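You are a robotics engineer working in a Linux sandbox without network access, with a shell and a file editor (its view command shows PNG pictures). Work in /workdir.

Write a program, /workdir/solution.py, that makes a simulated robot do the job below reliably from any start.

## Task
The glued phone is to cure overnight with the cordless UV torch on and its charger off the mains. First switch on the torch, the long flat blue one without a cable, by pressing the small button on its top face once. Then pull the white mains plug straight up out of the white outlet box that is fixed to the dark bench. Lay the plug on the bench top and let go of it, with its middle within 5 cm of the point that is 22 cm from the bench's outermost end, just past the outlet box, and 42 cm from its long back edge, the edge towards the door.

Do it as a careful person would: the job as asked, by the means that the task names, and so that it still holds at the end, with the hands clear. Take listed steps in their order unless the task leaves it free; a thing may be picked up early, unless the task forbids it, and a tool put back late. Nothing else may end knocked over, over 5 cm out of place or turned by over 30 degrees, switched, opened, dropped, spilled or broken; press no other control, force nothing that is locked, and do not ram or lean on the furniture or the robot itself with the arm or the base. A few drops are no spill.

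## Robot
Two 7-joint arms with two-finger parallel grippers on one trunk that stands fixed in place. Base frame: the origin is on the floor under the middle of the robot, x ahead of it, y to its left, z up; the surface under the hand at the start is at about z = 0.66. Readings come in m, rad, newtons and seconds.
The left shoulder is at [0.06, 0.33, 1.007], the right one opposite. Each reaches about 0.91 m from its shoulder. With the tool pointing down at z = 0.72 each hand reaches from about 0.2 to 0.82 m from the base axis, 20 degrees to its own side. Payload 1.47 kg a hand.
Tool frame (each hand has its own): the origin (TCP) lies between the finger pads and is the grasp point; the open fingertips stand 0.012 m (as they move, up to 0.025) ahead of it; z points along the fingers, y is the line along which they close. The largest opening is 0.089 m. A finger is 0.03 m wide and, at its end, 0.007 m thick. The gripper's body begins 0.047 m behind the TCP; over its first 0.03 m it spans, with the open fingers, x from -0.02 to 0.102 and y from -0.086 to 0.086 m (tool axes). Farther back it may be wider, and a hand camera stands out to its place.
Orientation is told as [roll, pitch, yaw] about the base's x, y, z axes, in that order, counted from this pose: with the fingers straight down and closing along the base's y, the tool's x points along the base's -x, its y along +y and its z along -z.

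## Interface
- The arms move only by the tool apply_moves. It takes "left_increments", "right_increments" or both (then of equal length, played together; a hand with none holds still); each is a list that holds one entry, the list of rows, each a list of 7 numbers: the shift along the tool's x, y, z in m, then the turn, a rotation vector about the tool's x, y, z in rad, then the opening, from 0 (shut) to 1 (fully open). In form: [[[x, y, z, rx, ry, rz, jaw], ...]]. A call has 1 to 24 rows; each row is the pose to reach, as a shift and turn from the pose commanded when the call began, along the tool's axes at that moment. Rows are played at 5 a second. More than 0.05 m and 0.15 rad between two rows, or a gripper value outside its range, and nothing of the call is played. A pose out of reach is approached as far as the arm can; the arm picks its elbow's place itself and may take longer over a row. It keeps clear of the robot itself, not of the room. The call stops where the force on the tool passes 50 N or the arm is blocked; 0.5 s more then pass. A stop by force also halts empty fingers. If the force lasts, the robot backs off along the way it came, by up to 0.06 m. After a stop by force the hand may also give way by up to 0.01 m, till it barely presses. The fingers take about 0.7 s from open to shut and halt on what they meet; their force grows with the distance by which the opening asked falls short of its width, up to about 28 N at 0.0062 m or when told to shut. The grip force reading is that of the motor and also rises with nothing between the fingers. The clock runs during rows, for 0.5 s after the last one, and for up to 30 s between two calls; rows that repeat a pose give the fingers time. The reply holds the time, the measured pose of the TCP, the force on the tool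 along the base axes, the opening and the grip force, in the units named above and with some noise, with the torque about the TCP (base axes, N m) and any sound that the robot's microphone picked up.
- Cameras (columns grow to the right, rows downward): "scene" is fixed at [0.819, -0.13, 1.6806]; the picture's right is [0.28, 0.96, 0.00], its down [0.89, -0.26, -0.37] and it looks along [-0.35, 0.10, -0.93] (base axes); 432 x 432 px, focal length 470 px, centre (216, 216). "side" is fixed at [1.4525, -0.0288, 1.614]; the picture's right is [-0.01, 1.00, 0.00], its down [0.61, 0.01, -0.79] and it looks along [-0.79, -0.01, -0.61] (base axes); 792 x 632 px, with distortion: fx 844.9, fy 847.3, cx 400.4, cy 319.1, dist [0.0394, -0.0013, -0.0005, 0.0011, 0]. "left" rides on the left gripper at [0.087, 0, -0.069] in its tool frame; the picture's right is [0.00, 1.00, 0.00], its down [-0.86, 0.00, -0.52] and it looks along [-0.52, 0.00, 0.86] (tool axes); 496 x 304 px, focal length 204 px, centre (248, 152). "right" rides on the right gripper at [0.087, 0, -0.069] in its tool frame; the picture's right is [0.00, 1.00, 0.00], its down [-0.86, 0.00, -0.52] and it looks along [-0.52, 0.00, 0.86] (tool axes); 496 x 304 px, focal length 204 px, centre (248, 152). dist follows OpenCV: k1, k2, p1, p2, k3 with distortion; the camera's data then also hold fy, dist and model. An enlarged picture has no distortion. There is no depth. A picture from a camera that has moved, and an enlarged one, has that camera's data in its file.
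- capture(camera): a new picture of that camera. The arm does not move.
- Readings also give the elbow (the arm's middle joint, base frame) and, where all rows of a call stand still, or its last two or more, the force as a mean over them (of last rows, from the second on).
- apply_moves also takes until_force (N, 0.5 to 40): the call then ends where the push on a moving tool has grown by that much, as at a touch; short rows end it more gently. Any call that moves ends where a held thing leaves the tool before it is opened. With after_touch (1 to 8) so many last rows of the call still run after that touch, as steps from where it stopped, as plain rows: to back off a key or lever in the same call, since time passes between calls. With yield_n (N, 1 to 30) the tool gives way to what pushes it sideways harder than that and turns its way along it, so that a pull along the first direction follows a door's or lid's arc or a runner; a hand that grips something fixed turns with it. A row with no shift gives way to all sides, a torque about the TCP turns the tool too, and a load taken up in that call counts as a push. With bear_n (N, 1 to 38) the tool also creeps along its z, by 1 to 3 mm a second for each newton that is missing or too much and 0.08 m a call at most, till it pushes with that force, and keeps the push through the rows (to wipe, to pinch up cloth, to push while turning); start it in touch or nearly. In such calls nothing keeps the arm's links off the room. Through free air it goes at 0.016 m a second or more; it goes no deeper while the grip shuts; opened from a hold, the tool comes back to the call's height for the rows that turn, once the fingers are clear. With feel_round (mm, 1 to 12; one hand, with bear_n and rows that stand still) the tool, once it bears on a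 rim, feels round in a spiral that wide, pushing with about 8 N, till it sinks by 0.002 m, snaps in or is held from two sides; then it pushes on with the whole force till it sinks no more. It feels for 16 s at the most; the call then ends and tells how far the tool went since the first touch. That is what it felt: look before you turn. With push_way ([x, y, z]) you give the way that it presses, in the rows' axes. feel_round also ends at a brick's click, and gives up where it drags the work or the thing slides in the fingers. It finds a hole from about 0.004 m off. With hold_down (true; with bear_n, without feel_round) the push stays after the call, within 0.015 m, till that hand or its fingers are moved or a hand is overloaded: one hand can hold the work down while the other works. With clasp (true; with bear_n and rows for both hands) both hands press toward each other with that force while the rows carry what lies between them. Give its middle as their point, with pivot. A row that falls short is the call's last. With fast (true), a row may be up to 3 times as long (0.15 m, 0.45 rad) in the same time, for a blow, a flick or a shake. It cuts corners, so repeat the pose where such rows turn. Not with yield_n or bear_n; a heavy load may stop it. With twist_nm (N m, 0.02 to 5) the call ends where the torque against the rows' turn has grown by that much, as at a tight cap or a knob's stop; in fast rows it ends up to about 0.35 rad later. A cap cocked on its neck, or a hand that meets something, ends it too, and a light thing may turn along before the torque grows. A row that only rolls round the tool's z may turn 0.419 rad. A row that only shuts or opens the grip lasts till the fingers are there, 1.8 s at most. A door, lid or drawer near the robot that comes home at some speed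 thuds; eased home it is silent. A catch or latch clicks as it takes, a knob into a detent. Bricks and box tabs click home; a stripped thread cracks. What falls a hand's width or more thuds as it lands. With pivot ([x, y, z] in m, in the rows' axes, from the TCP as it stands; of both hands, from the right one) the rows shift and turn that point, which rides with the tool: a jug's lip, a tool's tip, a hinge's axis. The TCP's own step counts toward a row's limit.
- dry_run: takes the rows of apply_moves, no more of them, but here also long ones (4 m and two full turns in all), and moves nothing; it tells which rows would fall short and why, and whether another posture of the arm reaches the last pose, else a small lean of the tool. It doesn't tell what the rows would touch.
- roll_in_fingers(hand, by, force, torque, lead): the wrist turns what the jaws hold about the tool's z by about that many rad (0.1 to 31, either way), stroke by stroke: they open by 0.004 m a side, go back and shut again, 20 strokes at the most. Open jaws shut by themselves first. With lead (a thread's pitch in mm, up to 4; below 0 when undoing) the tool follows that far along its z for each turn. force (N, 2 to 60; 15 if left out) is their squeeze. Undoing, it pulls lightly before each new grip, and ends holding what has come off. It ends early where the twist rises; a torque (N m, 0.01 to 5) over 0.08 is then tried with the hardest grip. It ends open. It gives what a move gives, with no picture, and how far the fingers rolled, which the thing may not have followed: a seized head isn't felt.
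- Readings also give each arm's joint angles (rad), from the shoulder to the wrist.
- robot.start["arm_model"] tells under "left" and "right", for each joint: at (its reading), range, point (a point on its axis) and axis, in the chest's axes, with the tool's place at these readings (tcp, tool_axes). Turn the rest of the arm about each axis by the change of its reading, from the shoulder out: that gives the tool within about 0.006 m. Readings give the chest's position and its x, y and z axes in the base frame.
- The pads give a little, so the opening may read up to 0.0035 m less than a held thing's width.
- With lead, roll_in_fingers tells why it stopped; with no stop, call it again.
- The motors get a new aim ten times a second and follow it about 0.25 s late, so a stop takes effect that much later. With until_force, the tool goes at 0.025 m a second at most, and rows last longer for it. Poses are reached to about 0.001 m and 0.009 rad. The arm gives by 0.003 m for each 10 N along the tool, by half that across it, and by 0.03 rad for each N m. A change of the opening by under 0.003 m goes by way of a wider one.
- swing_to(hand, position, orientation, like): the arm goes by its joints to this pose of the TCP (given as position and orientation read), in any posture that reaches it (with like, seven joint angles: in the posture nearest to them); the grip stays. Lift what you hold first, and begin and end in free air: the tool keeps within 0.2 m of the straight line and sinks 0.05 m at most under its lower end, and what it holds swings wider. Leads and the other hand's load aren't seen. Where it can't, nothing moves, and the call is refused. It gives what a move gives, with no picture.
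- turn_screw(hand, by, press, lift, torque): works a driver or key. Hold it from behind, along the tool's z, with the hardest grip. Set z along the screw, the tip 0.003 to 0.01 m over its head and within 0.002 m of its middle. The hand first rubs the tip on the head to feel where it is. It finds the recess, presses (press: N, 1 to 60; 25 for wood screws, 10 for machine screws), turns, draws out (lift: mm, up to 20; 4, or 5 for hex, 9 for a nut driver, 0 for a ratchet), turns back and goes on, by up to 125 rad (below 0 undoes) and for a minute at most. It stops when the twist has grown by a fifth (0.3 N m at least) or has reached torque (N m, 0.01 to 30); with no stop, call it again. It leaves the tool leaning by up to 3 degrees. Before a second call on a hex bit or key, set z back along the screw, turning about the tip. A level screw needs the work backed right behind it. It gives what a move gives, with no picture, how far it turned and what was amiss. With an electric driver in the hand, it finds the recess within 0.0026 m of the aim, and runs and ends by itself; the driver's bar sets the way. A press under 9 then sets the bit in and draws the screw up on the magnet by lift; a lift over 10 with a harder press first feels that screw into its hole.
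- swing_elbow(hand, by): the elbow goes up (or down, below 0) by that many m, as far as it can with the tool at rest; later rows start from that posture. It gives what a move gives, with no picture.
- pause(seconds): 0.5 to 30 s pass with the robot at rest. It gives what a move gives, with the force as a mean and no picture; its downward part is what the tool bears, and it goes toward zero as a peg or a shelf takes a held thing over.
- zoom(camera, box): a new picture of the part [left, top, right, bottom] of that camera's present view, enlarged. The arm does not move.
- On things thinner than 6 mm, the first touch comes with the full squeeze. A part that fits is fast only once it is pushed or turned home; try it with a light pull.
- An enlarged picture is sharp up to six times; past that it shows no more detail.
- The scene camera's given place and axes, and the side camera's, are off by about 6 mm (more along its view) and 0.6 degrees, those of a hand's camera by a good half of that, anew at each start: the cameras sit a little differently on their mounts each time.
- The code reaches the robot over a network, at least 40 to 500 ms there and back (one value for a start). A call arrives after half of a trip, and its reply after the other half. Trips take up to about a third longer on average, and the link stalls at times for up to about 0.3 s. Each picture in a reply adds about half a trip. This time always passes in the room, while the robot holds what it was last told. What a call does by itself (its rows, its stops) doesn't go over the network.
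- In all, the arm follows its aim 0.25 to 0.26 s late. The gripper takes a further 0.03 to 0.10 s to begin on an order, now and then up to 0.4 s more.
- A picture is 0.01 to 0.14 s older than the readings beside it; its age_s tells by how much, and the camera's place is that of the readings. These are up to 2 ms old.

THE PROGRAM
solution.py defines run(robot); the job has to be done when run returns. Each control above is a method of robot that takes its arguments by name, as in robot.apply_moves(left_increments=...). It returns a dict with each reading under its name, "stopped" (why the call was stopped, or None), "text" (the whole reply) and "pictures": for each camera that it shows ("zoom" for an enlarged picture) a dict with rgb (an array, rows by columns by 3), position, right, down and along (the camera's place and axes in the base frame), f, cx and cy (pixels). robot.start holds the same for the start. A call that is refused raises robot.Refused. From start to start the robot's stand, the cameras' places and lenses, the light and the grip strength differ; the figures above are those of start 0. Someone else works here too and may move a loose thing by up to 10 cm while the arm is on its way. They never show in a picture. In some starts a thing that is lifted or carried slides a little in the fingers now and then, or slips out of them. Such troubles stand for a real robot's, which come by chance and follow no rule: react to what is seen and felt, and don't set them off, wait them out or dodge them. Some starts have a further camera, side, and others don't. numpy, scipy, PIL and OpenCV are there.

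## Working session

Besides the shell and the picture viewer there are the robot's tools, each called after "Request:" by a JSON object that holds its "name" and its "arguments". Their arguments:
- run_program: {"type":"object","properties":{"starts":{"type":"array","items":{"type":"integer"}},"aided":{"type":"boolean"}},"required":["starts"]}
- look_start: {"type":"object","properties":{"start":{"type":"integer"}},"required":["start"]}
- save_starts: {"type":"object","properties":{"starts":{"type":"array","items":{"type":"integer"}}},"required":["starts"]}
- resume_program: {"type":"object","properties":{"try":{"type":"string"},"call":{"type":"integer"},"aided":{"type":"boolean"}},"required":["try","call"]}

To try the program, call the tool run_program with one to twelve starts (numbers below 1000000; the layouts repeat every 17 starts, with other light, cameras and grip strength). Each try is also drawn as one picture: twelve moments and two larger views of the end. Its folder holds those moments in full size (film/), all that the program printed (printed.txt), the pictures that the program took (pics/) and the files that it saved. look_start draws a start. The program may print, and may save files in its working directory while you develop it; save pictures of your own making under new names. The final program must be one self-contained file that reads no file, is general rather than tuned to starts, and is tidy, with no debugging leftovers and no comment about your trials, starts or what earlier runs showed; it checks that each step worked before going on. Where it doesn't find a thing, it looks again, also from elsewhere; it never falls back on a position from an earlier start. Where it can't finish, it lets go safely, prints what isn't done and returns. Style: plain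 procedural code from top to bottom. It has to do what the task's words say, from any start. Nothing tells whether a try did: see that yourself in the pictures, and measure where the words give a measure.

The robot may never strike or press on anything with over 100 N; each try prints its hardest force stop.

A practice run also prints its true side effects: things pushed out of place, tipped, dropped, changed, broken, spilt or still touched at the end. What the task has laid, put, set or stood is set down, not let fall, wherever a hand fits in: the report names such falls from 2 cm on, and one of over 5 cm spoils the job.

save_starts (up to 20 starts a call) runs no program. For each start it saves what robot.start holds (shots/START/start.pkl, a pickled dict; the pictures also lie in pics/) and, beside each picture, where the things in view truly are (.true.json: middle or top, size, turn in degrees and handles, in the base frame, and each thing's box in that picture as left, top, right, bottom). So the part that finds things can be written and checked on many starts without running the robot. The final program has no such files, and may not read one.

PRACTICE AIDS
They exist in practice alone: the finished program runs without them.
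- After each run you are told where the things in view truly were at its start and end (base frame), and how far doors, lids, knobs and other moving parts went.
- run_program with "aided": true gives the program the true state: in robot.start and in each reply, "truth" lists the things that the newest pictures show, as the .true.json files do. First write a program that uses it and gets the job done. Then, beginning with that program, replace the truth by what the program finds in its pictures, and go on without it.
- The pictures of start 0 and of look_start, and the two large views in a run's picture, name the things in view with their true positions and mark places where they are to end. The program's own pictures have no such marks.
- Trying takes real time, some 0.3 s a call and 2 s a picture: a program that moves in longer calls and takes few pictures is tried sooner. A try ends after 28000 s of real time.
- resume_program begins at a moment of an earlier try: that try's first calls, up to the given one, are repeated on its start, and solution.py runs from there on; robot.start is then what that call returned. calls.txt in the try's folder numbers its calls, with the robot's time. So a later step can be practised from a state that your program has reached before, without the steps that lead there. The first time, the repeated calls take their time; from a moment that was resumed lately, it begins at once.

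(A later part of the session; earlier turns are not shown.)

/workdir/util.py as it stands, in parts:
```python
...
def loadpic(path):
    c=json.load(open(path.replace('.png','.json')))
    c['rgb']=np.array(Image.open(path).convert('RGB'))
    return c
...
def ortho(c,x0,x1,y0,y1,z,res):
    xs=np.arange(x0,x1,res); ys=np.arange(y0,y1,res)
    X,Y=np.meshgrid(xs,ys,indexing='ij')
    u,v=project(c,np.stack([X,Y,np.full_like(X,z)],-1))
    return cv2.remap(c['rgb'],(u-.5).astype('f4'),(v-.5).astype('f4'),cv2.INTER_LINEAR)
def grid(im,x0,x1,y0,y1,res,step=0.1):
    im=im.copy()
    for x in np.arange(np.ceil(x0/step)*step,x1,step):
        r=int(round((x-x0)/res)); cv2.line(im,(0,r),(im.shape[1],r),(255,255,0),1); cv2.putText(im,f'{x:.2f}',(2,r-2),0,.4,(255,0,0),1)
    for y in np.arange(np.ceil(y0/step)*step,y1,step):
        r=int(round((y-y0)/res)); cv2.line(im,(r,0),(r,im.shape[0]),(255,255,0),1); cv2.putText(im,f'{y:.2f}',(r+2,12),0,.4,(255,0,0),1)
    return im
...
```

View /workdir/pics/o0.png

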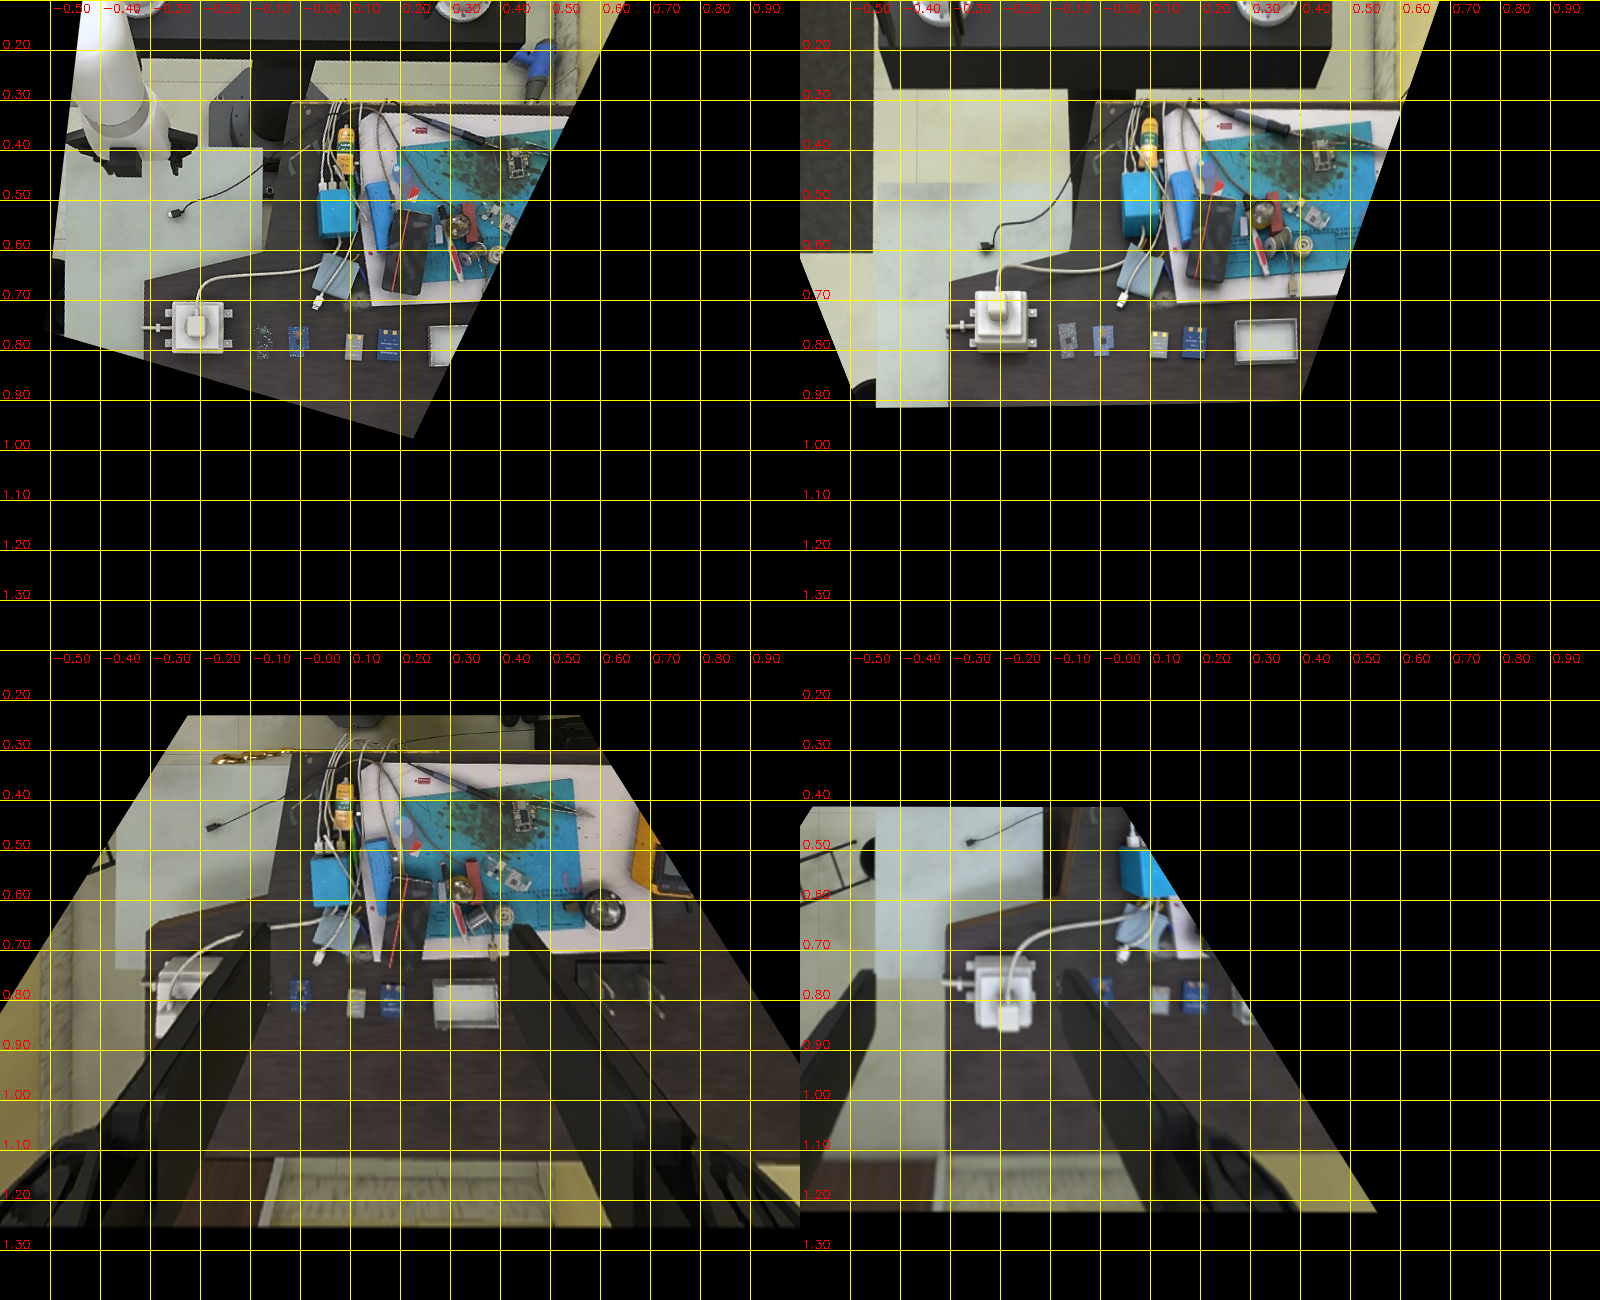

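View /workdir/pics/m_side.png

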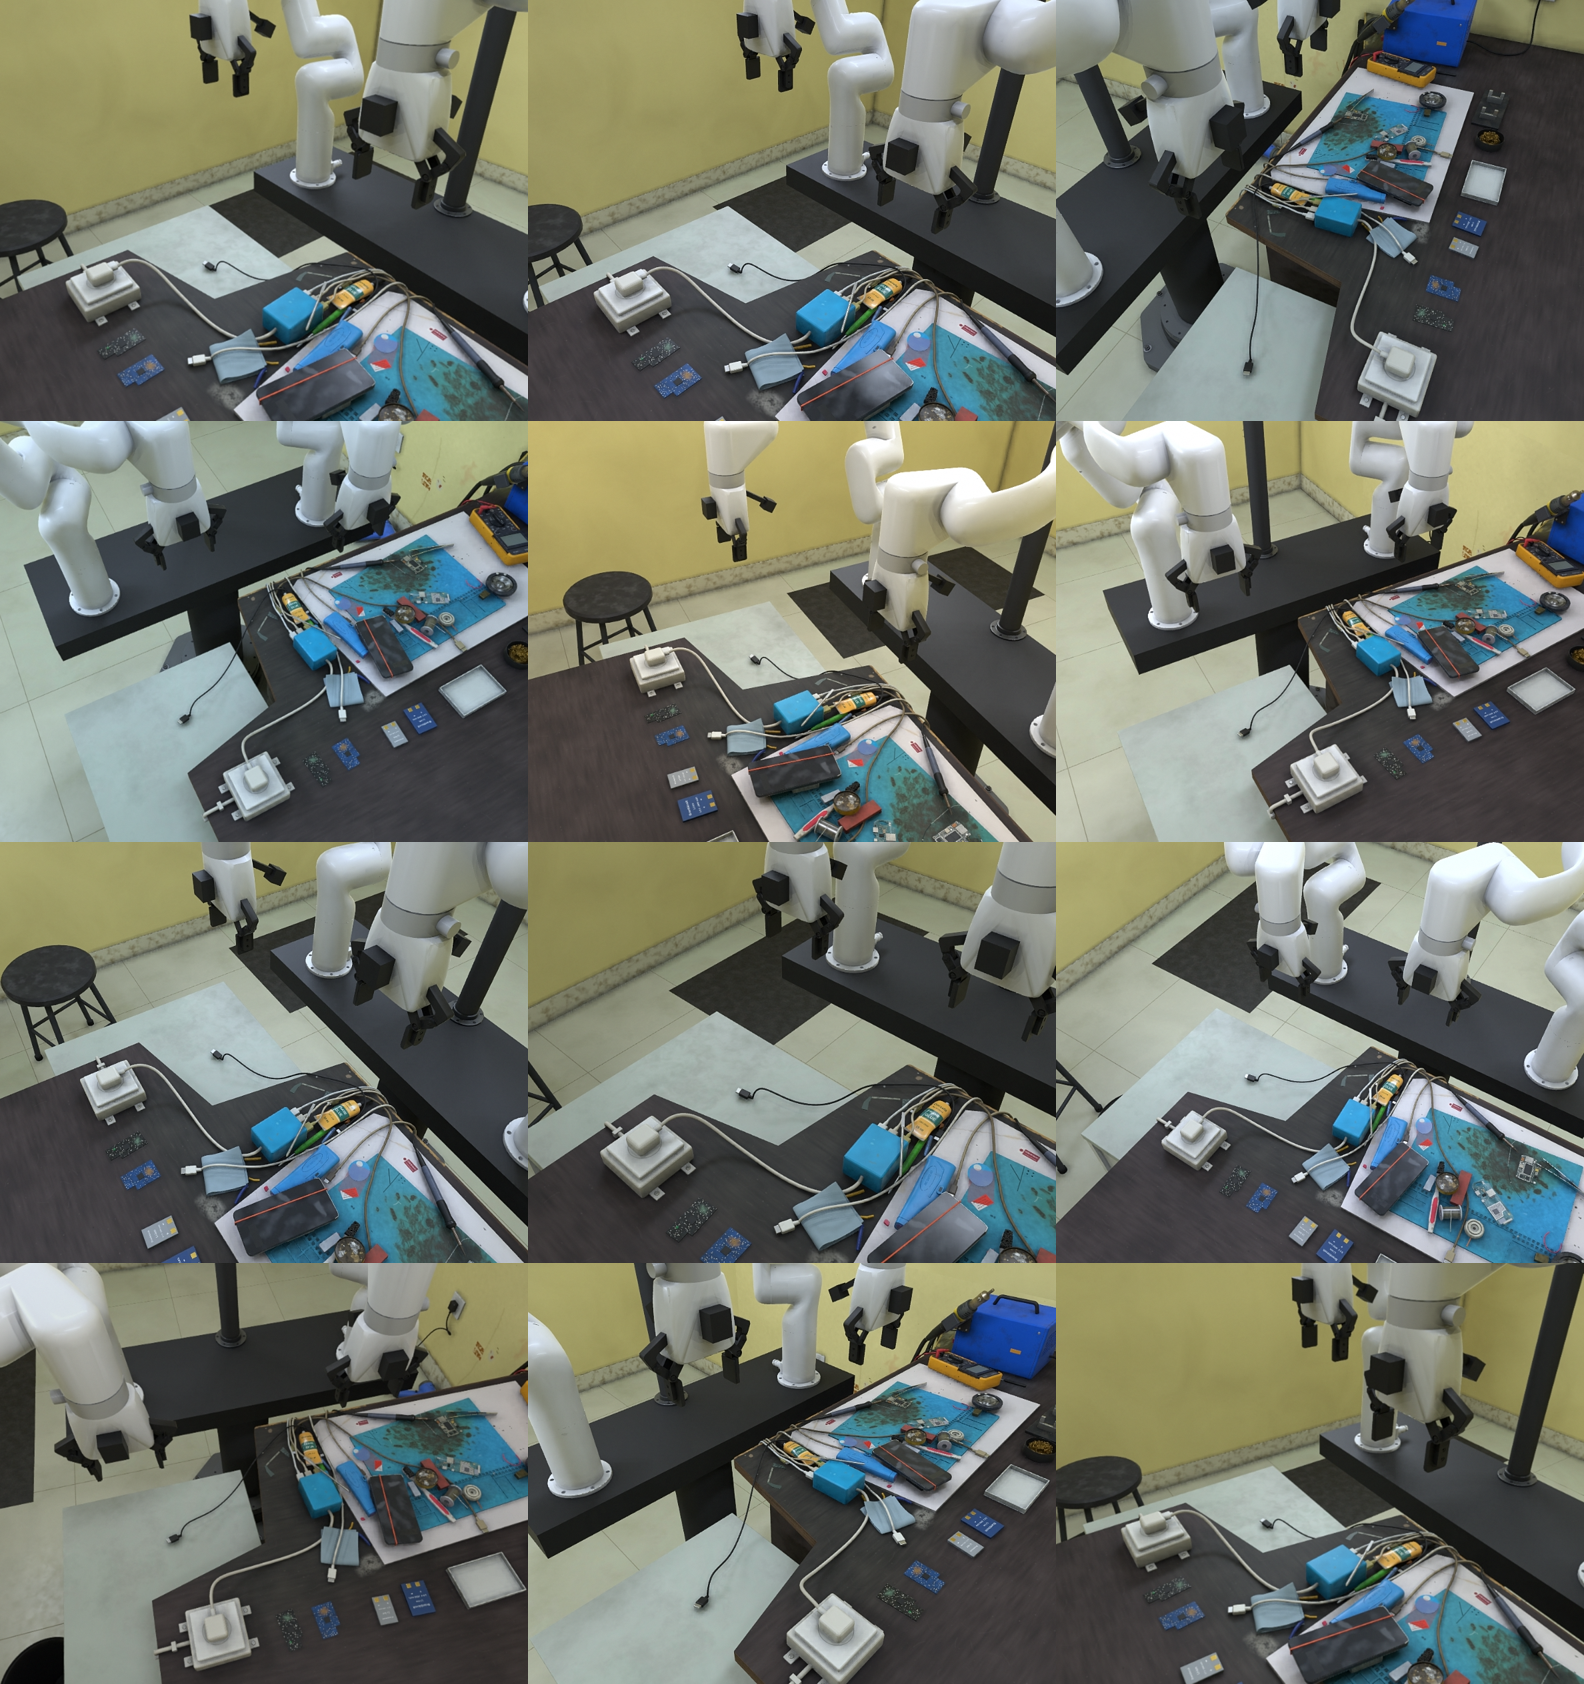

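```bash
cd /workdir; cat > head.py <<'E'
import numpy as np, cv2
from scipy.spatial.transform import Rotation as Rot
DOWN=np.diag([-1.,1.,-1.])
def axes(rpy): return Rot.from_euler('xyz',rpy).as_matrix()@DOWN
class S: pass
def rows_to(st,hand,p,R,jaw,step=0.04,turn=0.12):
    p0=np.array(st[hand+'_position']); R0=axes(st[hand+'_orientation'])
    d=R0.T@(np.array(p)-p0); w=Rot.from_matrix(R0.T@R).as_rotvec()
    n=int(max(1,np.ceil(np.linalg.norm(d)/step),np.ceil(np.linalg.norm(w)/turn)))
    return [[*map(float,d*k/n),*map(float,w*k/n),jaw] for k in range(1,n+1)]
def go(robot,st,hand,p,R,jaw,step=0.04,**kw):
    while True:
        rows=rows_to(st,hand,p,R,jaw,step)
        st=robot.apply_moves(**{hand+'_increments':[rows[:24]]},**kw)
        if len(rows)<=24 or st['stopped']: return st
def project(c,P):
    d=np.asarray(P,float)-np.asarray(c['position'])
    z=d@np.asarray(c['along'])
    return np.array([c['f']*(d@np.asarray(c['right']))/z+c['cx'], c['f']*(d@np.asarray(c['down']))/z+c['cy']])
def truth(st,name):
    for t in st['truth']:
        if t['name']==name: return t
E
cat head.py > solution.py; cat >> solution.py <<'E'
def zoomat(robot,cam,P,half):
    c=robot.capture(camera=cam)['pictures'][cam]
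    u,v=project(c,P)
    r=robot.zoom(camera=cam,box=[int(u-half),int(v-half),int(u+half),int(v+half)])
    z=r['pictures']['zoom']; print({k:(v if k!='rgb' else v.shape) for k,v in z.items()}); print(r['text'])
    return r
def run(robot):
    st=robot.start
    print(type(st['truth']), str(st['truth'])[:600])
    b=np.array([0.52,0.173,0.786]); pl=np.array([0.755,-0.2,0.802])
    st=go(robot,st,'left',b+[0.06,0,0.17],DOWN,1.0)
    print(st['text'],list(st['pictures']))
    zoomat(robot,'left',b,70)
    zoomat(robot,'left',b,25)
    st=go(robot,st,'left',b+[0.0,0,0.09],DOWN,1.0)
    zoomat(robot,'left',b,70)
    zoomat(robot,'left',b,25)
    st=go(robot,st,'left',b+[0.0,0,0.25],DOWN,1.0)
    st=go(robot,st,'right',pl+[-0.03,0,0.13],DOWN,1.0)
    print(st['text'])
    zoomat(robot,'right',pl,70)
    zoomat(robot,'side',pl,70)
    zoomat(robot,'side',b,70)
    st=go(robot,st,'right',[0.65,-0.2,1.1],axes([0,-0.8,0]),1.0)
    print(st['text'])
    robot.capture(camera='right')
E
```

```text
(no output)
```

Request:
{"name": "run_program", "arguments": {"starts": [0], "aided": true}}

```text
start 0: the program crashed; ended at 2 s after 3 calls; force stops 0; side effects: none; picture: runs/003_start0/film.png
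truly, at the start (base frame, m): uv torch button middle [0.52, 0.173, 0.786], slid to -0.0 (shut 0.0, open 0.002); charger plug middle [0.755, -0.2, 0.802], turned -90.0 degrees; charger cord middle [0.646, -0.067, 0.78]; glue tube middle [0.392, 0.088, 0.775], turned -93.0 degrees; steel spudger middle [0.498, 0.091, 0.804], turned 121.0 degrees; glue cap middle [0.334, 0.091, 0.767], turned -93.0 degrees; round opening pick middle [0.445, 0.2, 0.77], turned -90.0 degrees; black usb-c plug middle [0.411, 0.112, 0.763], turned -86.0 degrees; dirty usb cable middle [0.454, 0.233, 0.771]; red backing film middle [0.465, 0.21, 0.77], turned -90.0 degrees; black usb plug middle [0.496, -0.259, 0.667], turned -160.0 degrees; blue bit holder middle [0.446, 0.111, 0.763], turned -71.0 degrees; gold usb plug middle [0.476, 0.083, 0.78], turned -85.0 degrees; soldering iron middle [0.367, 0.313, 0.776], turned -23.0 degrees; gold usb-c plug middle [0.388, 0.053, 0.763], turned -96.0 degrees; cream usb plug middle [0.478, 0.061, 0.78], turned -85.0 degrees
truly, at the end (base frame, m): uv torch button middle [0.52, 0.173, 0.786], slid to -0.0 (shut 0.0, open 0.002); charger plug middle [0.755, -0.2, 0.802], turned -90.0 degrees; rubber band middle [0.604, 0.189, 0.791], turned -101.0 degrees; smartphone middle [0.606, 0.205, 0.791], turned -99.0 degrees; steel spudger middle [0.498, 0.091, 0.804], turned 121.0 degrees; uv curing torch middle [0.535, 0.16, 0.776], turned -79.0 degrees; rubber block middle [0.639, 0.192, 0.776], turned -100.0 degrees; pull tab middle [0.603, 0.141, 0.767], turned -90.0 degrees; wire offcut middle [0.644, 0.124, 0.764], turned -153.0 degrees; wire offcut middle [0.611, 0.112, 0.762], turned -90.0 degrees; brown usb-c plug middle [0.495, 0.182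, 0.769], turned -76.0 degrees; contact eraser middle [0.566, 0.273, 0.773], turned -90.0 degrees; usb charger middle [0.531, 0.068, 0.781], turned -85.0 degrees; wire offcut middle [0.593, 0.076, 0.762], turned -90.0 degrees; flux tin middle [0.553, 0.304, 0.786], turned -90.0 degrees; cleaning toothbrush middle [0.585, 0.296, 0.777], turned -73.0 degrees
truly, parts that move: uv torch button slides from 0 (shut) to 2 (open) mm: -0 at the start, -0 to -0 on the way, -0 at the end
<class 'list'> [{'name': 'uv torch button', 'centre': [0.52, 0.173, 0.786], 'moves': 'slides', 'axis': [0.0, 0.0, -1.0], 'now': -0.0, 'shut_open': [0.0, 0.002]}, {'name': 'charger plug', 'centre': [0.755, -0.2, 0.802], 'size': [0.036, 0.04, 0.043], 'yaw': -90.0, 'tilt': 0, 'foot_top_z': [0.78, 0.823]}, {'name': 'charger cord', 'centre': [0.646, -0.067, 0.78], 'corners': [[0.724, -0.2, 0.813], [0.595, 0.074, 0.777], [0.571, 0.073, 0.78], [0.686, -0.194, 0.813]], 'top_z': 0.817}, {'name': 'glue tube', 'centre': [0.392, 0.088, 0.775], 'size': [0.038, 0.023, 0.112], 'yaw': -93.0, 'tilt': 98, 'foot_top_z': [0.756
time: 2.2
left_position: [0.58, 0.1725, 0.9554]
left_orientation: [0.002, 0.001, 0.0]
left_force: [0.7, 0.1, 0.0]
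left_ft_torque: [0.02, -0.02, 0.01]
left_grip_width: 0.0888
left_grasp_force: 0.0
left_joint angles: [0.904, 0.321, -0.698, 1.747, 0.223, 1.157, -3.0]
left_elbow: [0.1667, 0.249, 1.2703]
right_position: [0.529, -0.2665, 1.0065]
right_orientation: [0.0, -0.002, -0.002]
right_force: [0.0, 0.0, 0.1]
right_ft_torque: [-0.01, 0.01, 0.01]
right_grip_width: 0.0888
right_grasp_force: 0.1
right_joint angles: [-1.351, 0.428, 1.691, 1.92, -0.442, 1.302, -2.663]
right_elbow: [0.136, -0.4327, 1.2765]
left joints allow a turn about the tool's z of: [0.0, -6.283]
chest position: [0.0001, -0.0, 1.0072]
chest axes: [[1.0, -0.0001, 0.0], [0.0001, 1.0, 0.0], [0.0, 0.0, 1.0]] []
Traceback (most recent call last):
  File "solution.py", line 35, in run
    zoomat(robot,'left',b,70)
    ~~~~~~^^^^^^^^^^^^^^^^^^^
  File "solution.py", line 26, in zoomat
    r=robot.zoom(camera=cam,box=[int(u-half),int(v-half),int(u+half),int(v+half)])
Refused: -12 is not a number from 0 to 304
```

```bash
cd /workdir; cat >> head.py <<'E'
def zoomat(robot,cam,P,half):
    c=robot.capture(camera=cam)['pictures'][cam]
    u,v=project(c,P); H,W=c['rgb'].shape[:2]
    u=np.clip(u,half,W-half); v=np.clip(v,half,H-half)
    r=robot.zoom(camera=cam,box=[int(u-half),int(v-half),int(u+half),int(v+half)])
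    z=r['pictures']['zoom']; print({k:(v if k!='rgb' else v.shape) for k,v in z.items()}); print(r['text'][-300:])
    return r
E
cat head.py > solution.py; cat >> solution.py <<'E'
def run(robot):
    st=robot.start
    b=np.array([0.52,0.173,0.786]); pl=np.array([0.755,-0.2,0.802])
    st=go(robot,st,'left',b+[0.0,0,0.15],DOWN,1.0)
    print(st['text'],list(st['pictures']))
    zoomat(robot,'left',b,70)
    zoomat(robot,'left',b,25)
    st=go(robot,st,'left',b+[0.0,0,0.07],DOWN,1.0)
    zoomat(robot,'left',b,70)
    zoomat(robot,'left',b,25)
    st=go(robot,st,'left',b+[0.0,0,0.25],DOWN,1.0)
    st=go(robot,st,'right',pl+[-0.03,0,0.13],DOWN,1.0)
    print(st['text'])
    zoomat(robot,'right',pl,70)
    zoomat(robot,'side',pl,70)
    zoomat(robot,'side',b,70)
    st=go(robot,st,'right',[0.65,-0.2,1.1],axes([0,-0.8,0]),1.0)
    print(st['text'])
    robot.capture(camera='right')
E
```

```text
(no output)
```

Request:
{"name": "run_program", "arguments": {"starts": [0], "aided": true}}

```text
start 0: the program ran to its end; ended at 11 s after 20 calls; force stops 0; side effects: none; picture: runs/004_start0/film.png
truly, at the start (base frame, m): uv torch button middle [0.52, 0.173, 0.786], slid to -0.0 (shut 0.0, open 0.002); charger plug middle [0.755, -0.2, 0.802], turned -90.0 degrees; charger cord middle [0.646, -0.067, 0.78]; glue tube middle [0.392, 0.088, 0.775], turned -93.0 degrees; steel spudger middle [0.498, 0.091, 0.804], turned 121.0 degrees; glue cap middle [0.334, 0.091, 0.767], turned -93.0 degrees; round opening pick middle [0.445, 0.2, 0.77], turned -90.0 degrees; black usb-c plug middle [0.411, 0.112, 0.763], turned -86.0 degrees; dirty usb cable middle [0.454, 0.233, 0.771]; red backing film middle [0.465, 0.21, 0.77], turned -90.0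 degrees; black usb plug middle [0.496, -0.259, 0.667], turned -160.0 degrees; blue bit holder middle [0.446, 0.111, 0.763], turned -71.0 degrees; gold usb plug middle [0.476, 0.083, 0.78], turned -85.0 degrees; soldering iron middle [0.367, 0.313, 0.776], turned -23.0 degrees; gold usb-c plug middle [0.388, 0.053, 0.763], turned -96.0 degrees; cream usb plug middle [0.478, 0.061, 0.78], turned -85.0 degrees
truly, at the end (base frame, m): uv torch button middle [0.52, 0.173, 0.786], slid to -0.0 (shut 0.0, open 0.002); charger plug middle [0.755, -0.2, 0.802], turned -90.0 degrees; steel spudger middle [0.498, 0.091, 0.804], turned 121.0 degrees; rubber band middle [0.604, 0.189, 0.791], turned -101.0 degrees; uv curing torch middle [0.535, 0.16, 0.776], turned -79.0 degrees; smartphone middle [0.606, 0.205, 0.791], turned -99.0 degrees; brown usb-c plug middle [0.495, 0.182, 0.769], turned -76.0 degrees; red backing film middle [0.465, 0.21, 0.77], turned -90.0 degrees; gold usb plug middle [0.476, 0.083, 0.78], turned -85.0 degrees; usb charger middle [0.531, 0.068, 0.781], turned -85.0 degrees; round opening pick middle [0.445, 0.2, 0.77], turned -90.0 degrees; dirty usb cable middle [0.454, 0.233, 0.771]; cream usb plug middle [0.478, 0.061, 0.78], turned -85.0 degrees; green screwdriver middle [0.497, 0.106, 0.765], turned -83.0 degrees; pull tab middle [0.603, 0.141, 0.767], turned -90.0 degrees; contact eraser middle [0.566, 0.273, 0.773], turned -90.0 degrees
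truly, parts that move: uv torch button slides from 0 (shut) to 2 (open) mm: -0 at the start, -0 to -0 on the way, -0 at the end
its own
time: 7.9
left_position: [0.5185, 0.1745, 1.0364]
left_orientation: [0.0, 0.0, 0.0]
left_force: [-0.5, 0.3, -0.1]
left_ft_torque: [0.02, 0.0, 0.0]
left_grip_width: 0.0888
left_grasp_force: 0.1
left_joint angles: [0.965, 0.021, -0.644, 1.822, 0.014, 1.304, -2.826]
left_elbow: [0.1141, 0.3067, 1.2982]
right_position: [0.7249, -0.2003, 0.9325]
right_orientation: [0.0, -0.002, -0.002]
right_force: [-0.7, -0.2, -0.3]
right_ft_torque: [0.03, -0.01, -0.03]
right_grip_width: 0.0888
right_grasp_force: 0.0
right_joint angles: [-0.215, 0.993, 0.932, 0.904, -0.74, 1.515, -2.67]
right_elbow: [0.3269, -0.3455, 1.1392]
right joints allow a turn about the tool's z of: [5.934, -0.349]
chest position: [-0.0, -0.0, 1.0072]
chest axes: [[1.0, 0.0, 0.0], [0.0, 1.0, 0.0], [0.0, 0.0, 1.0]]
{'position': array([ 0.6382, -0.2002,  1.0015]), 'right': array([1.e-03, 1.e+00, 5.e-04]), 'down': array([ 0.8548, -0.0011,  0.519 ]), 'along': array([ 5.190e-01, -2.000e-04, -8.548e-01]), 'f': 442.5, 'cx': 248.0, 'cy': 160.7, 'age_s': 0.053, 'rgb': (304, 496, 3)}
2.17 times; it has an f, cx and cy of its own
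{'position': array([ 1.4525, -0.0288,  1.614 ]), 'right': array([-0.0149,  0.9999,  0.    ]), 'down': array([ 0.6075,  0.009 , -0.7942]), 'along': array([-0.7942, -0.0118, -0.6076]), 'f': 3841.5, 'cx': 987.8, 'cy': -479.3, 'age_s': 0.097, 'rgb': (632, 792, 3)}
4.55 times; it has an f, cx and cy of its own
{'position': array([ 1.4525, -0.0288,  1.614 ]), 'right': array([-0.0149,  0.9999,  0.    ]), 'down': array([ 0.6075,  0.009 , -0.7942]), 'along': array([-0.7942, -0.0118, -0.6076]), 'f': 3830.4, 'cx': -266.8, 'cy': 32.2, 'age_s': 0.06, 'rgb': (632, 792, 3)}
4.53 times; it has an f, cx and cy of its own
time: 10.5
left_position: [0.5185, 0.1748, 1.0363]
left_orientation: [0.0, 0.0, 0.0]
left_force: [1.1, -0.2, 0.3]
left_ft_torque: [-0.04, -0.01, 0.02]
left_grip_width: 0.0888
left_grasp_force: 0.0
left_joint angles: [0.963, 0.021, -0.644, 1.82, 0.014, 1.304, -2.826]
left_elbow: [0.1141, 0.3067, 1.2982]
right_position: [0.6508, -0.199, 1.0998]
right_orientation: [-0.003, -0.797, 0.009]
right_force: [0.0, -0.5, -0.2]
right_ft_torque: [-0.01, 0.01, 0.02]
right_grip_width: 0.0888
right_grasp_force: 0.0
right_joint angles: [-1.503, 0.213, 1.813, 2.021, -0.836, 0.504, -2.307]
right_elbow: [0.1151, -0.3782, 1.2937]
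right joints allow a turn about the tool's z of: [5.585, -0.873]
chest position: [-0.0, 0.0001, 1.0072]
chest axes: [[1.0, 0.0001, 0.0], [-0.0001, 1.0, 0.0], [0.0, 0.0, 1.0]]
```

```bash
cd /workdir; ls -R runs/004_start0; cat runs/004_start0/calls.txt | cut -c1-200; cat > mont.py <<'E'
import sys,glob
from PIL import Image, ImageDraw
out=sys.argv[1]; cols=int(sys.argv[2]); fs=sys.argv[3:]
w,h=496,304
ims=[Image.open(f).convert('RGB') for f in fs]
w=min(max(i.width for i in ims),1800//cols); h=int(max(i.height*min(1,w/i.width) for i in ims))
W=Image.new('RGB',(w*cols,h*((len(fs)+cols-1)//cols)))
for k,(f,i) in enumerate(zip(fs,ims)):
    i.thumbnail((w,h)); ImageDraw.Draw(i).text((2,2),'/'.join(f.split('/')[-3:]).replace('pics/',''),fill=(255,0,0)); W.paste(i,(w*(k%cols),h*(k//cols)))
W.save(out)
E
python3 mont.py pics/m.png 3 $(ls runs/004_start0/pics/*.png | grep -v 000_ | head -10)
```

```text
runs/004_start0:
calls.txt
film
film.png
pics
printed.txt
solution.py

runs/004_start0/film:
00_0s.png
01_0s.png
02_5s.png
03_5s.png
04_5s.png
05_5s.png
06_10s.png
07_10s.png
08_10s.png
09_10s.png
10_11s.png
11_11s.png

runs/004_start0/pics:
000_left.json
000_left.png
000_right.json
000_right.png
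000_scene.json
000_scene.png
000_side.json
000_side.png
002_left.json
002_left.png
003_zoom.json
003_zoom.png
004_left.json
004_left.png
005_zoom.json
005_zoom.png
007_left.json
007_left.png
008_zoom.json
008_zoom.png
009_left.json
009_left.png
010_zoom.json
010_zoom.png
014_right.json
014_right.png
015_zoom.json
015_zoom.png
016_side.json
016_side.png
017_zoom.json
017_zoom.png
018_side.json
018_side.png
019_zoom.json
019_zoom.png
022_right.json
022_right.png
1 2.0 s apply_moves
2 2.0 s capture
3 2.1 s zoom
4 2.2 s capture
5 2.3 s zoom
6 3.3 s apply_moves
7 3.4 s capture
8 3.5 s zoom
9 3.5 s capture
10 3.6 s zoom
11 5.4 s apply_moves
12 7.9 s apply_moves
13 7.9 s capture
14 8.0 s zoom
15 8.1 s capture
16 8.2 s zoom
17 8.3 s capture
18 8.4 s zoom
19 10.5 s apply_moves
20 10.5 s capture
```

View /workdir/pics/m.png

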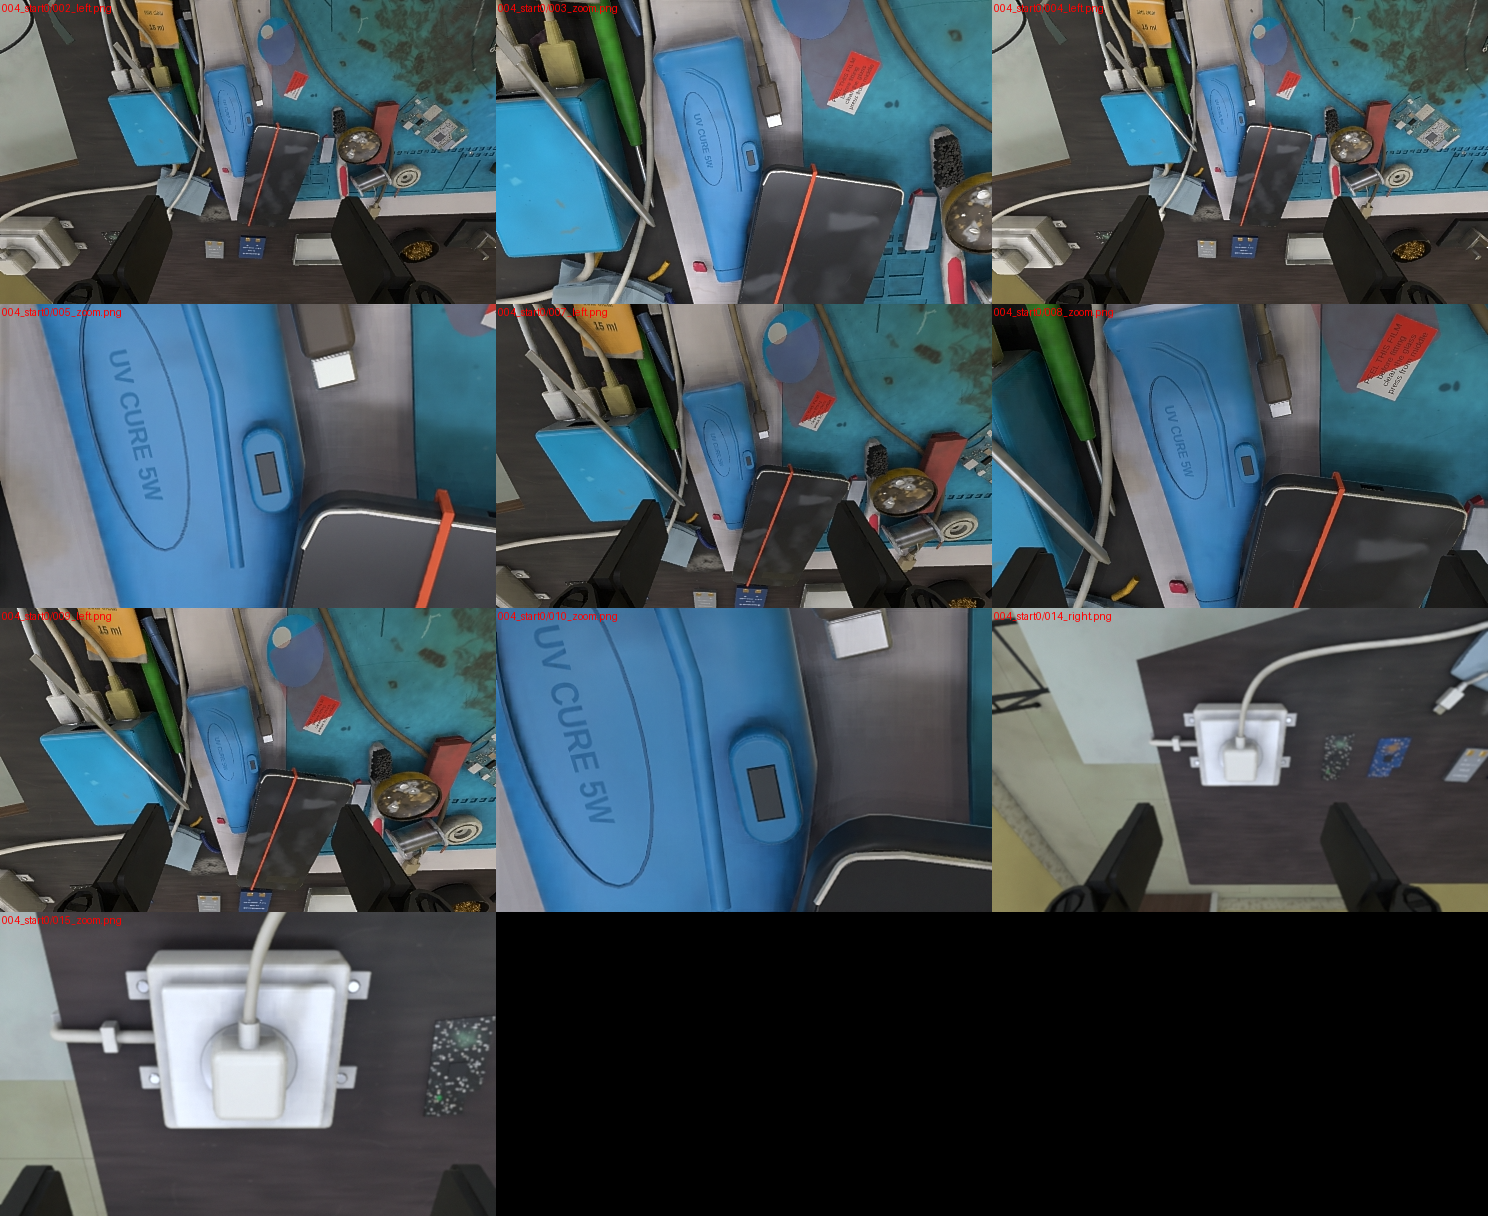

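View /workdir/runs/004_start0/film.png

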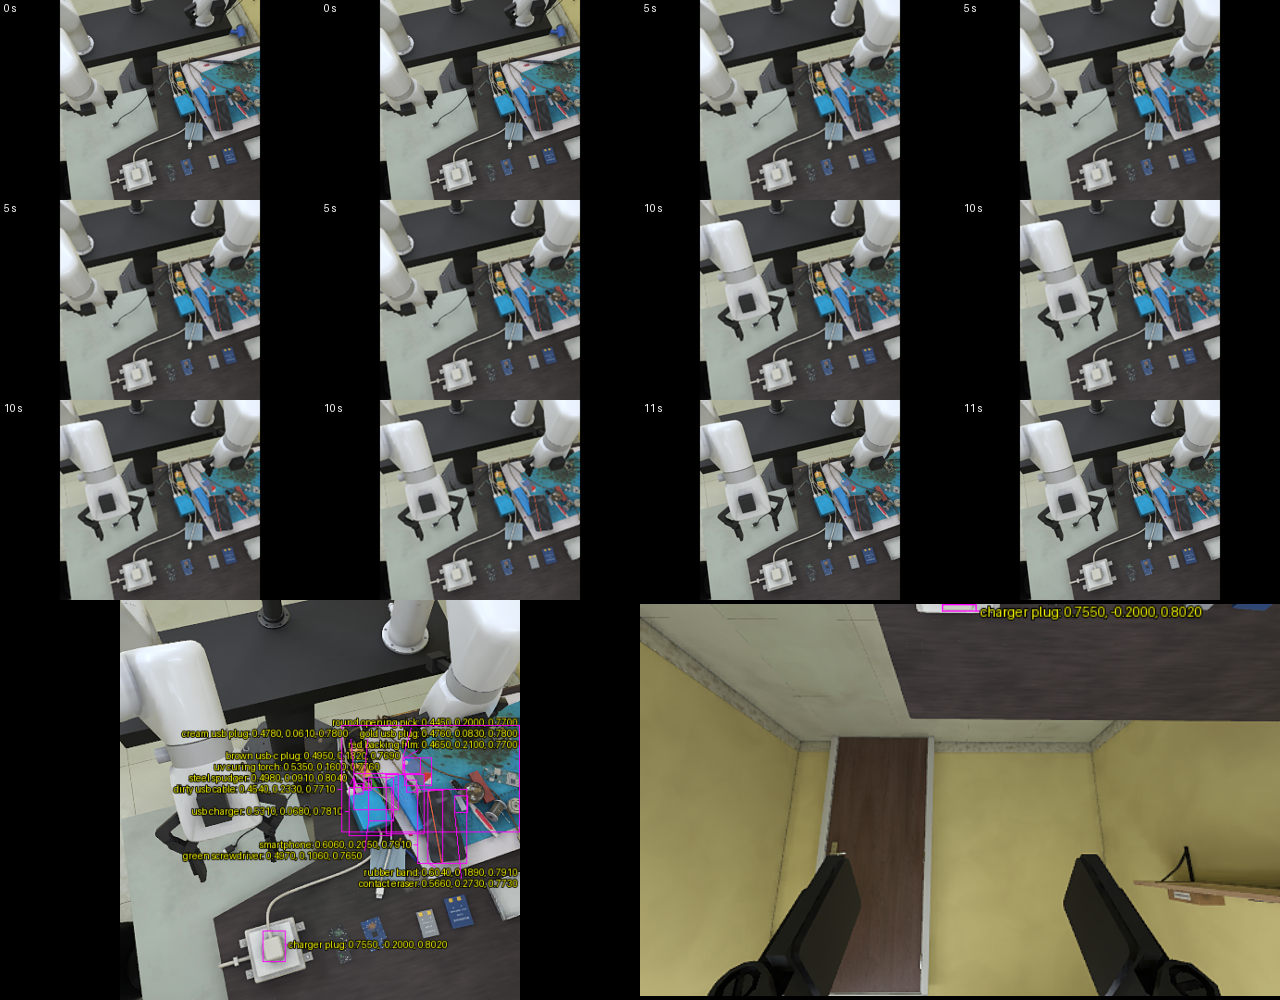

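```bash
cd /workdir; python3 -c "
from util import *
r='runs/004_start0/pics/'
B=(0.46,0.62,0.11,0.25); res=0.00025
ims=[grid(ortho(loadpic(r+f),*B,z,res),*B,res,0.02) for f,z in [('008_zoom.png',0.787),('008_zoom.png',0.796),('019_zoom.png',0.787)]]
Image.fromarray(np.hstack(ims)).save('pics/o.png')
"; python3 mont.py pics/m.png 2 runs/004_start0/pics/017_zoom.png runs/004_start0/pics/019_zoom.png
```

```text
(no output)
```

View /workdir/pics/o.png

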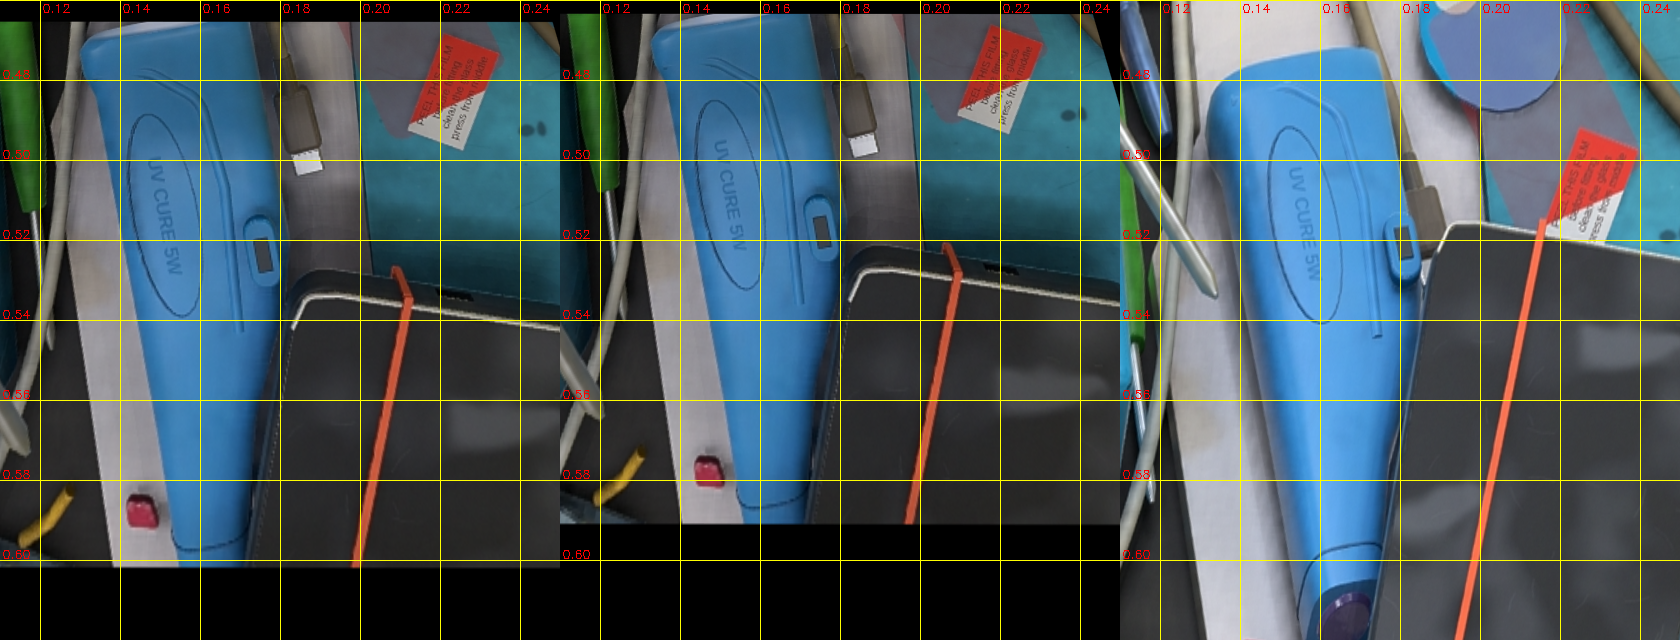

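View /workdir/pics/m.png

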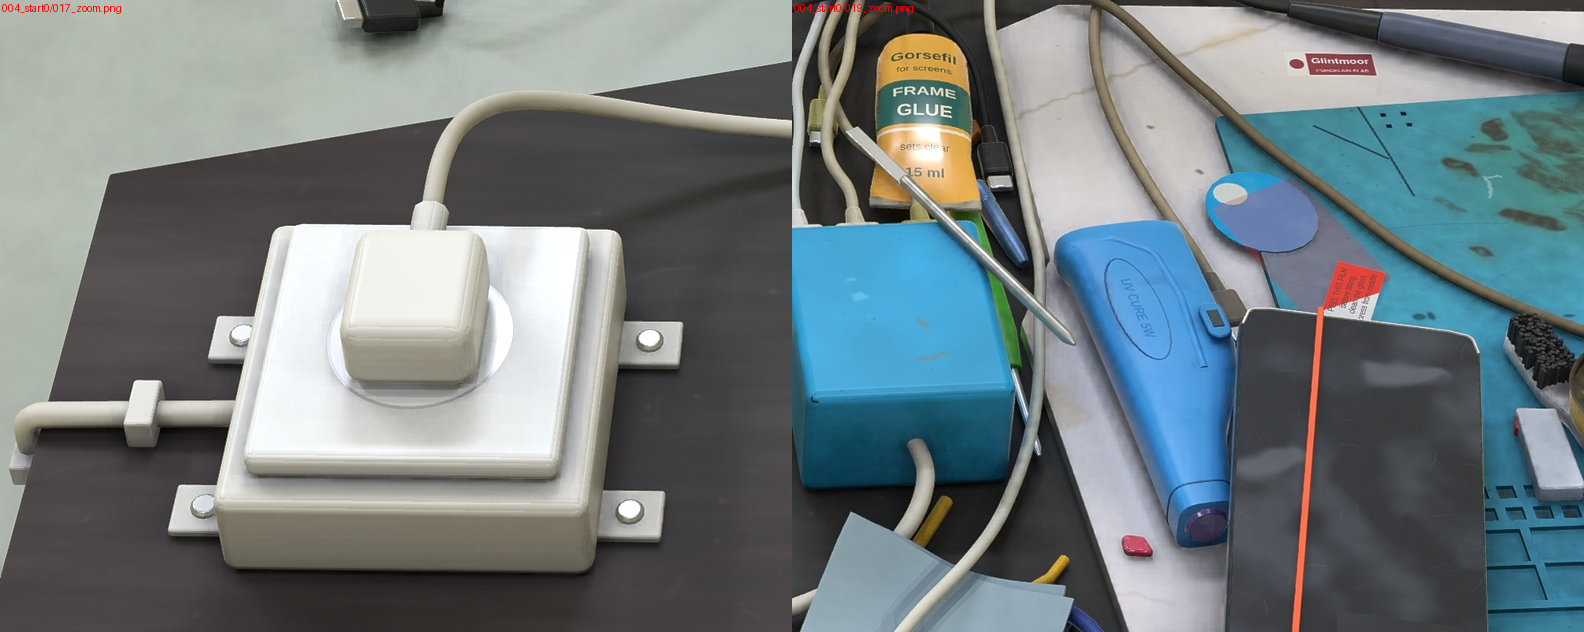

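```bash
cd /workdir; cat head.py > solution.py; cat >> solution.py <<'E'
def show(tag,st,h):
    print(tag,st['time'],st[h+'_position'],st[h+'_orientation'],'F',st[h+'_force'],st[h+'_ft_torque'],st[h+'_grip_width'],st[h+'_grasp_force'],st['stopped'],[l for l in st['text'].split('\n') if not l.startswith(('left_','right_','chest','time'))], [(t['name'],t['centre'],t.get('now'),t.get('yaw'),t.get('tilt')) for t in st.get('truth',[]) if t['name'] in('uv torch button','charger plug','uv curing torch')])
def run(robot):
    st=robot.start
    b=np.array(truth(st,'uv torch button')['centre']); pl=np.array(truth(st,'charger plug')['centre'])
    R=axes([0,0,0.19])
    p=b+R@[0.007,-0.002,0]
    st=go(robot,st,'left',p+[0.0,0,0.15],R,0.0)
    st=go(robot,st,'left',p+[0.0,0,0.045],R,0.0)
    show('above',st,'left')
    zoomat(robot,'left',b,60)
    zoomat(robot,'side',b+[0,0,0.02],60)
    for i in range(3):
        st=robot.apply_moves(left_increments=[[[0,0,0.001*k,0,0,0,0] for k in range(1,25)]],until_force=1.5)
        show('touch',st,'left')
        if st['stopped']: break
    zoomat(robot,'side',b+[0,0,0.02],60)
    for i in range(6):
        st=robot.apply_moves(left_increments=[[[0,0,0.0006,0,0,0,0]]*4])
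        show('push',st,'left')
    zoomat(robot,'left',b,60)
    zoomat(robot,'side',b+[0,0,0.02],60)
    st=go(robot,st,'left',p+[0.0,0,0.12],R,1.0)
    show('up',st,'left')
    zoomat(robot,'left',b,70)
    zoomat(robot,'side',b+[0.03,0,0.0],90)
    st=go(robot,st,'left',p+[-0.05,0.05,0.25],R,1.0)
    st=go(robot,st,'right',pl+[0,0,0.10],DOWN,0.8)
    st=go(robot,st,'right',pl+[0,0,0.024],DOWN,0.8,step=0.02)
    show('at plug',st,'right')
    zoomat(robot,'side',pl+[0,0,0.02],70)
    st=robot.apply_moves(right_increments=[[[0,0,0,0,0,0,0]]])
    show('grip',st,'right')
    zoomat(robot,'side',pl+[0,0,0.02],70)
    zoomat(robot,'right',pl,70)
    for i in range(10):
        st=robot.apply_moves(right_increments=[[[0,0,-0.002,0,0,0,0]]+[[0,0,-0.004,0,0,0,0]]*3])
        show('pull',st,'right')
    st=robot.apply_moves(right_increments=[[[0,0,-0.01,0,0,0,0],[0,0,-0.02,0,0,0,0]]])
    zoomat(robot,'side',pl+[0,0,0.05],70)
    zoomat(robot,'right',pl+[0,0,0.05],70)
E
```

```text
(no output)
```

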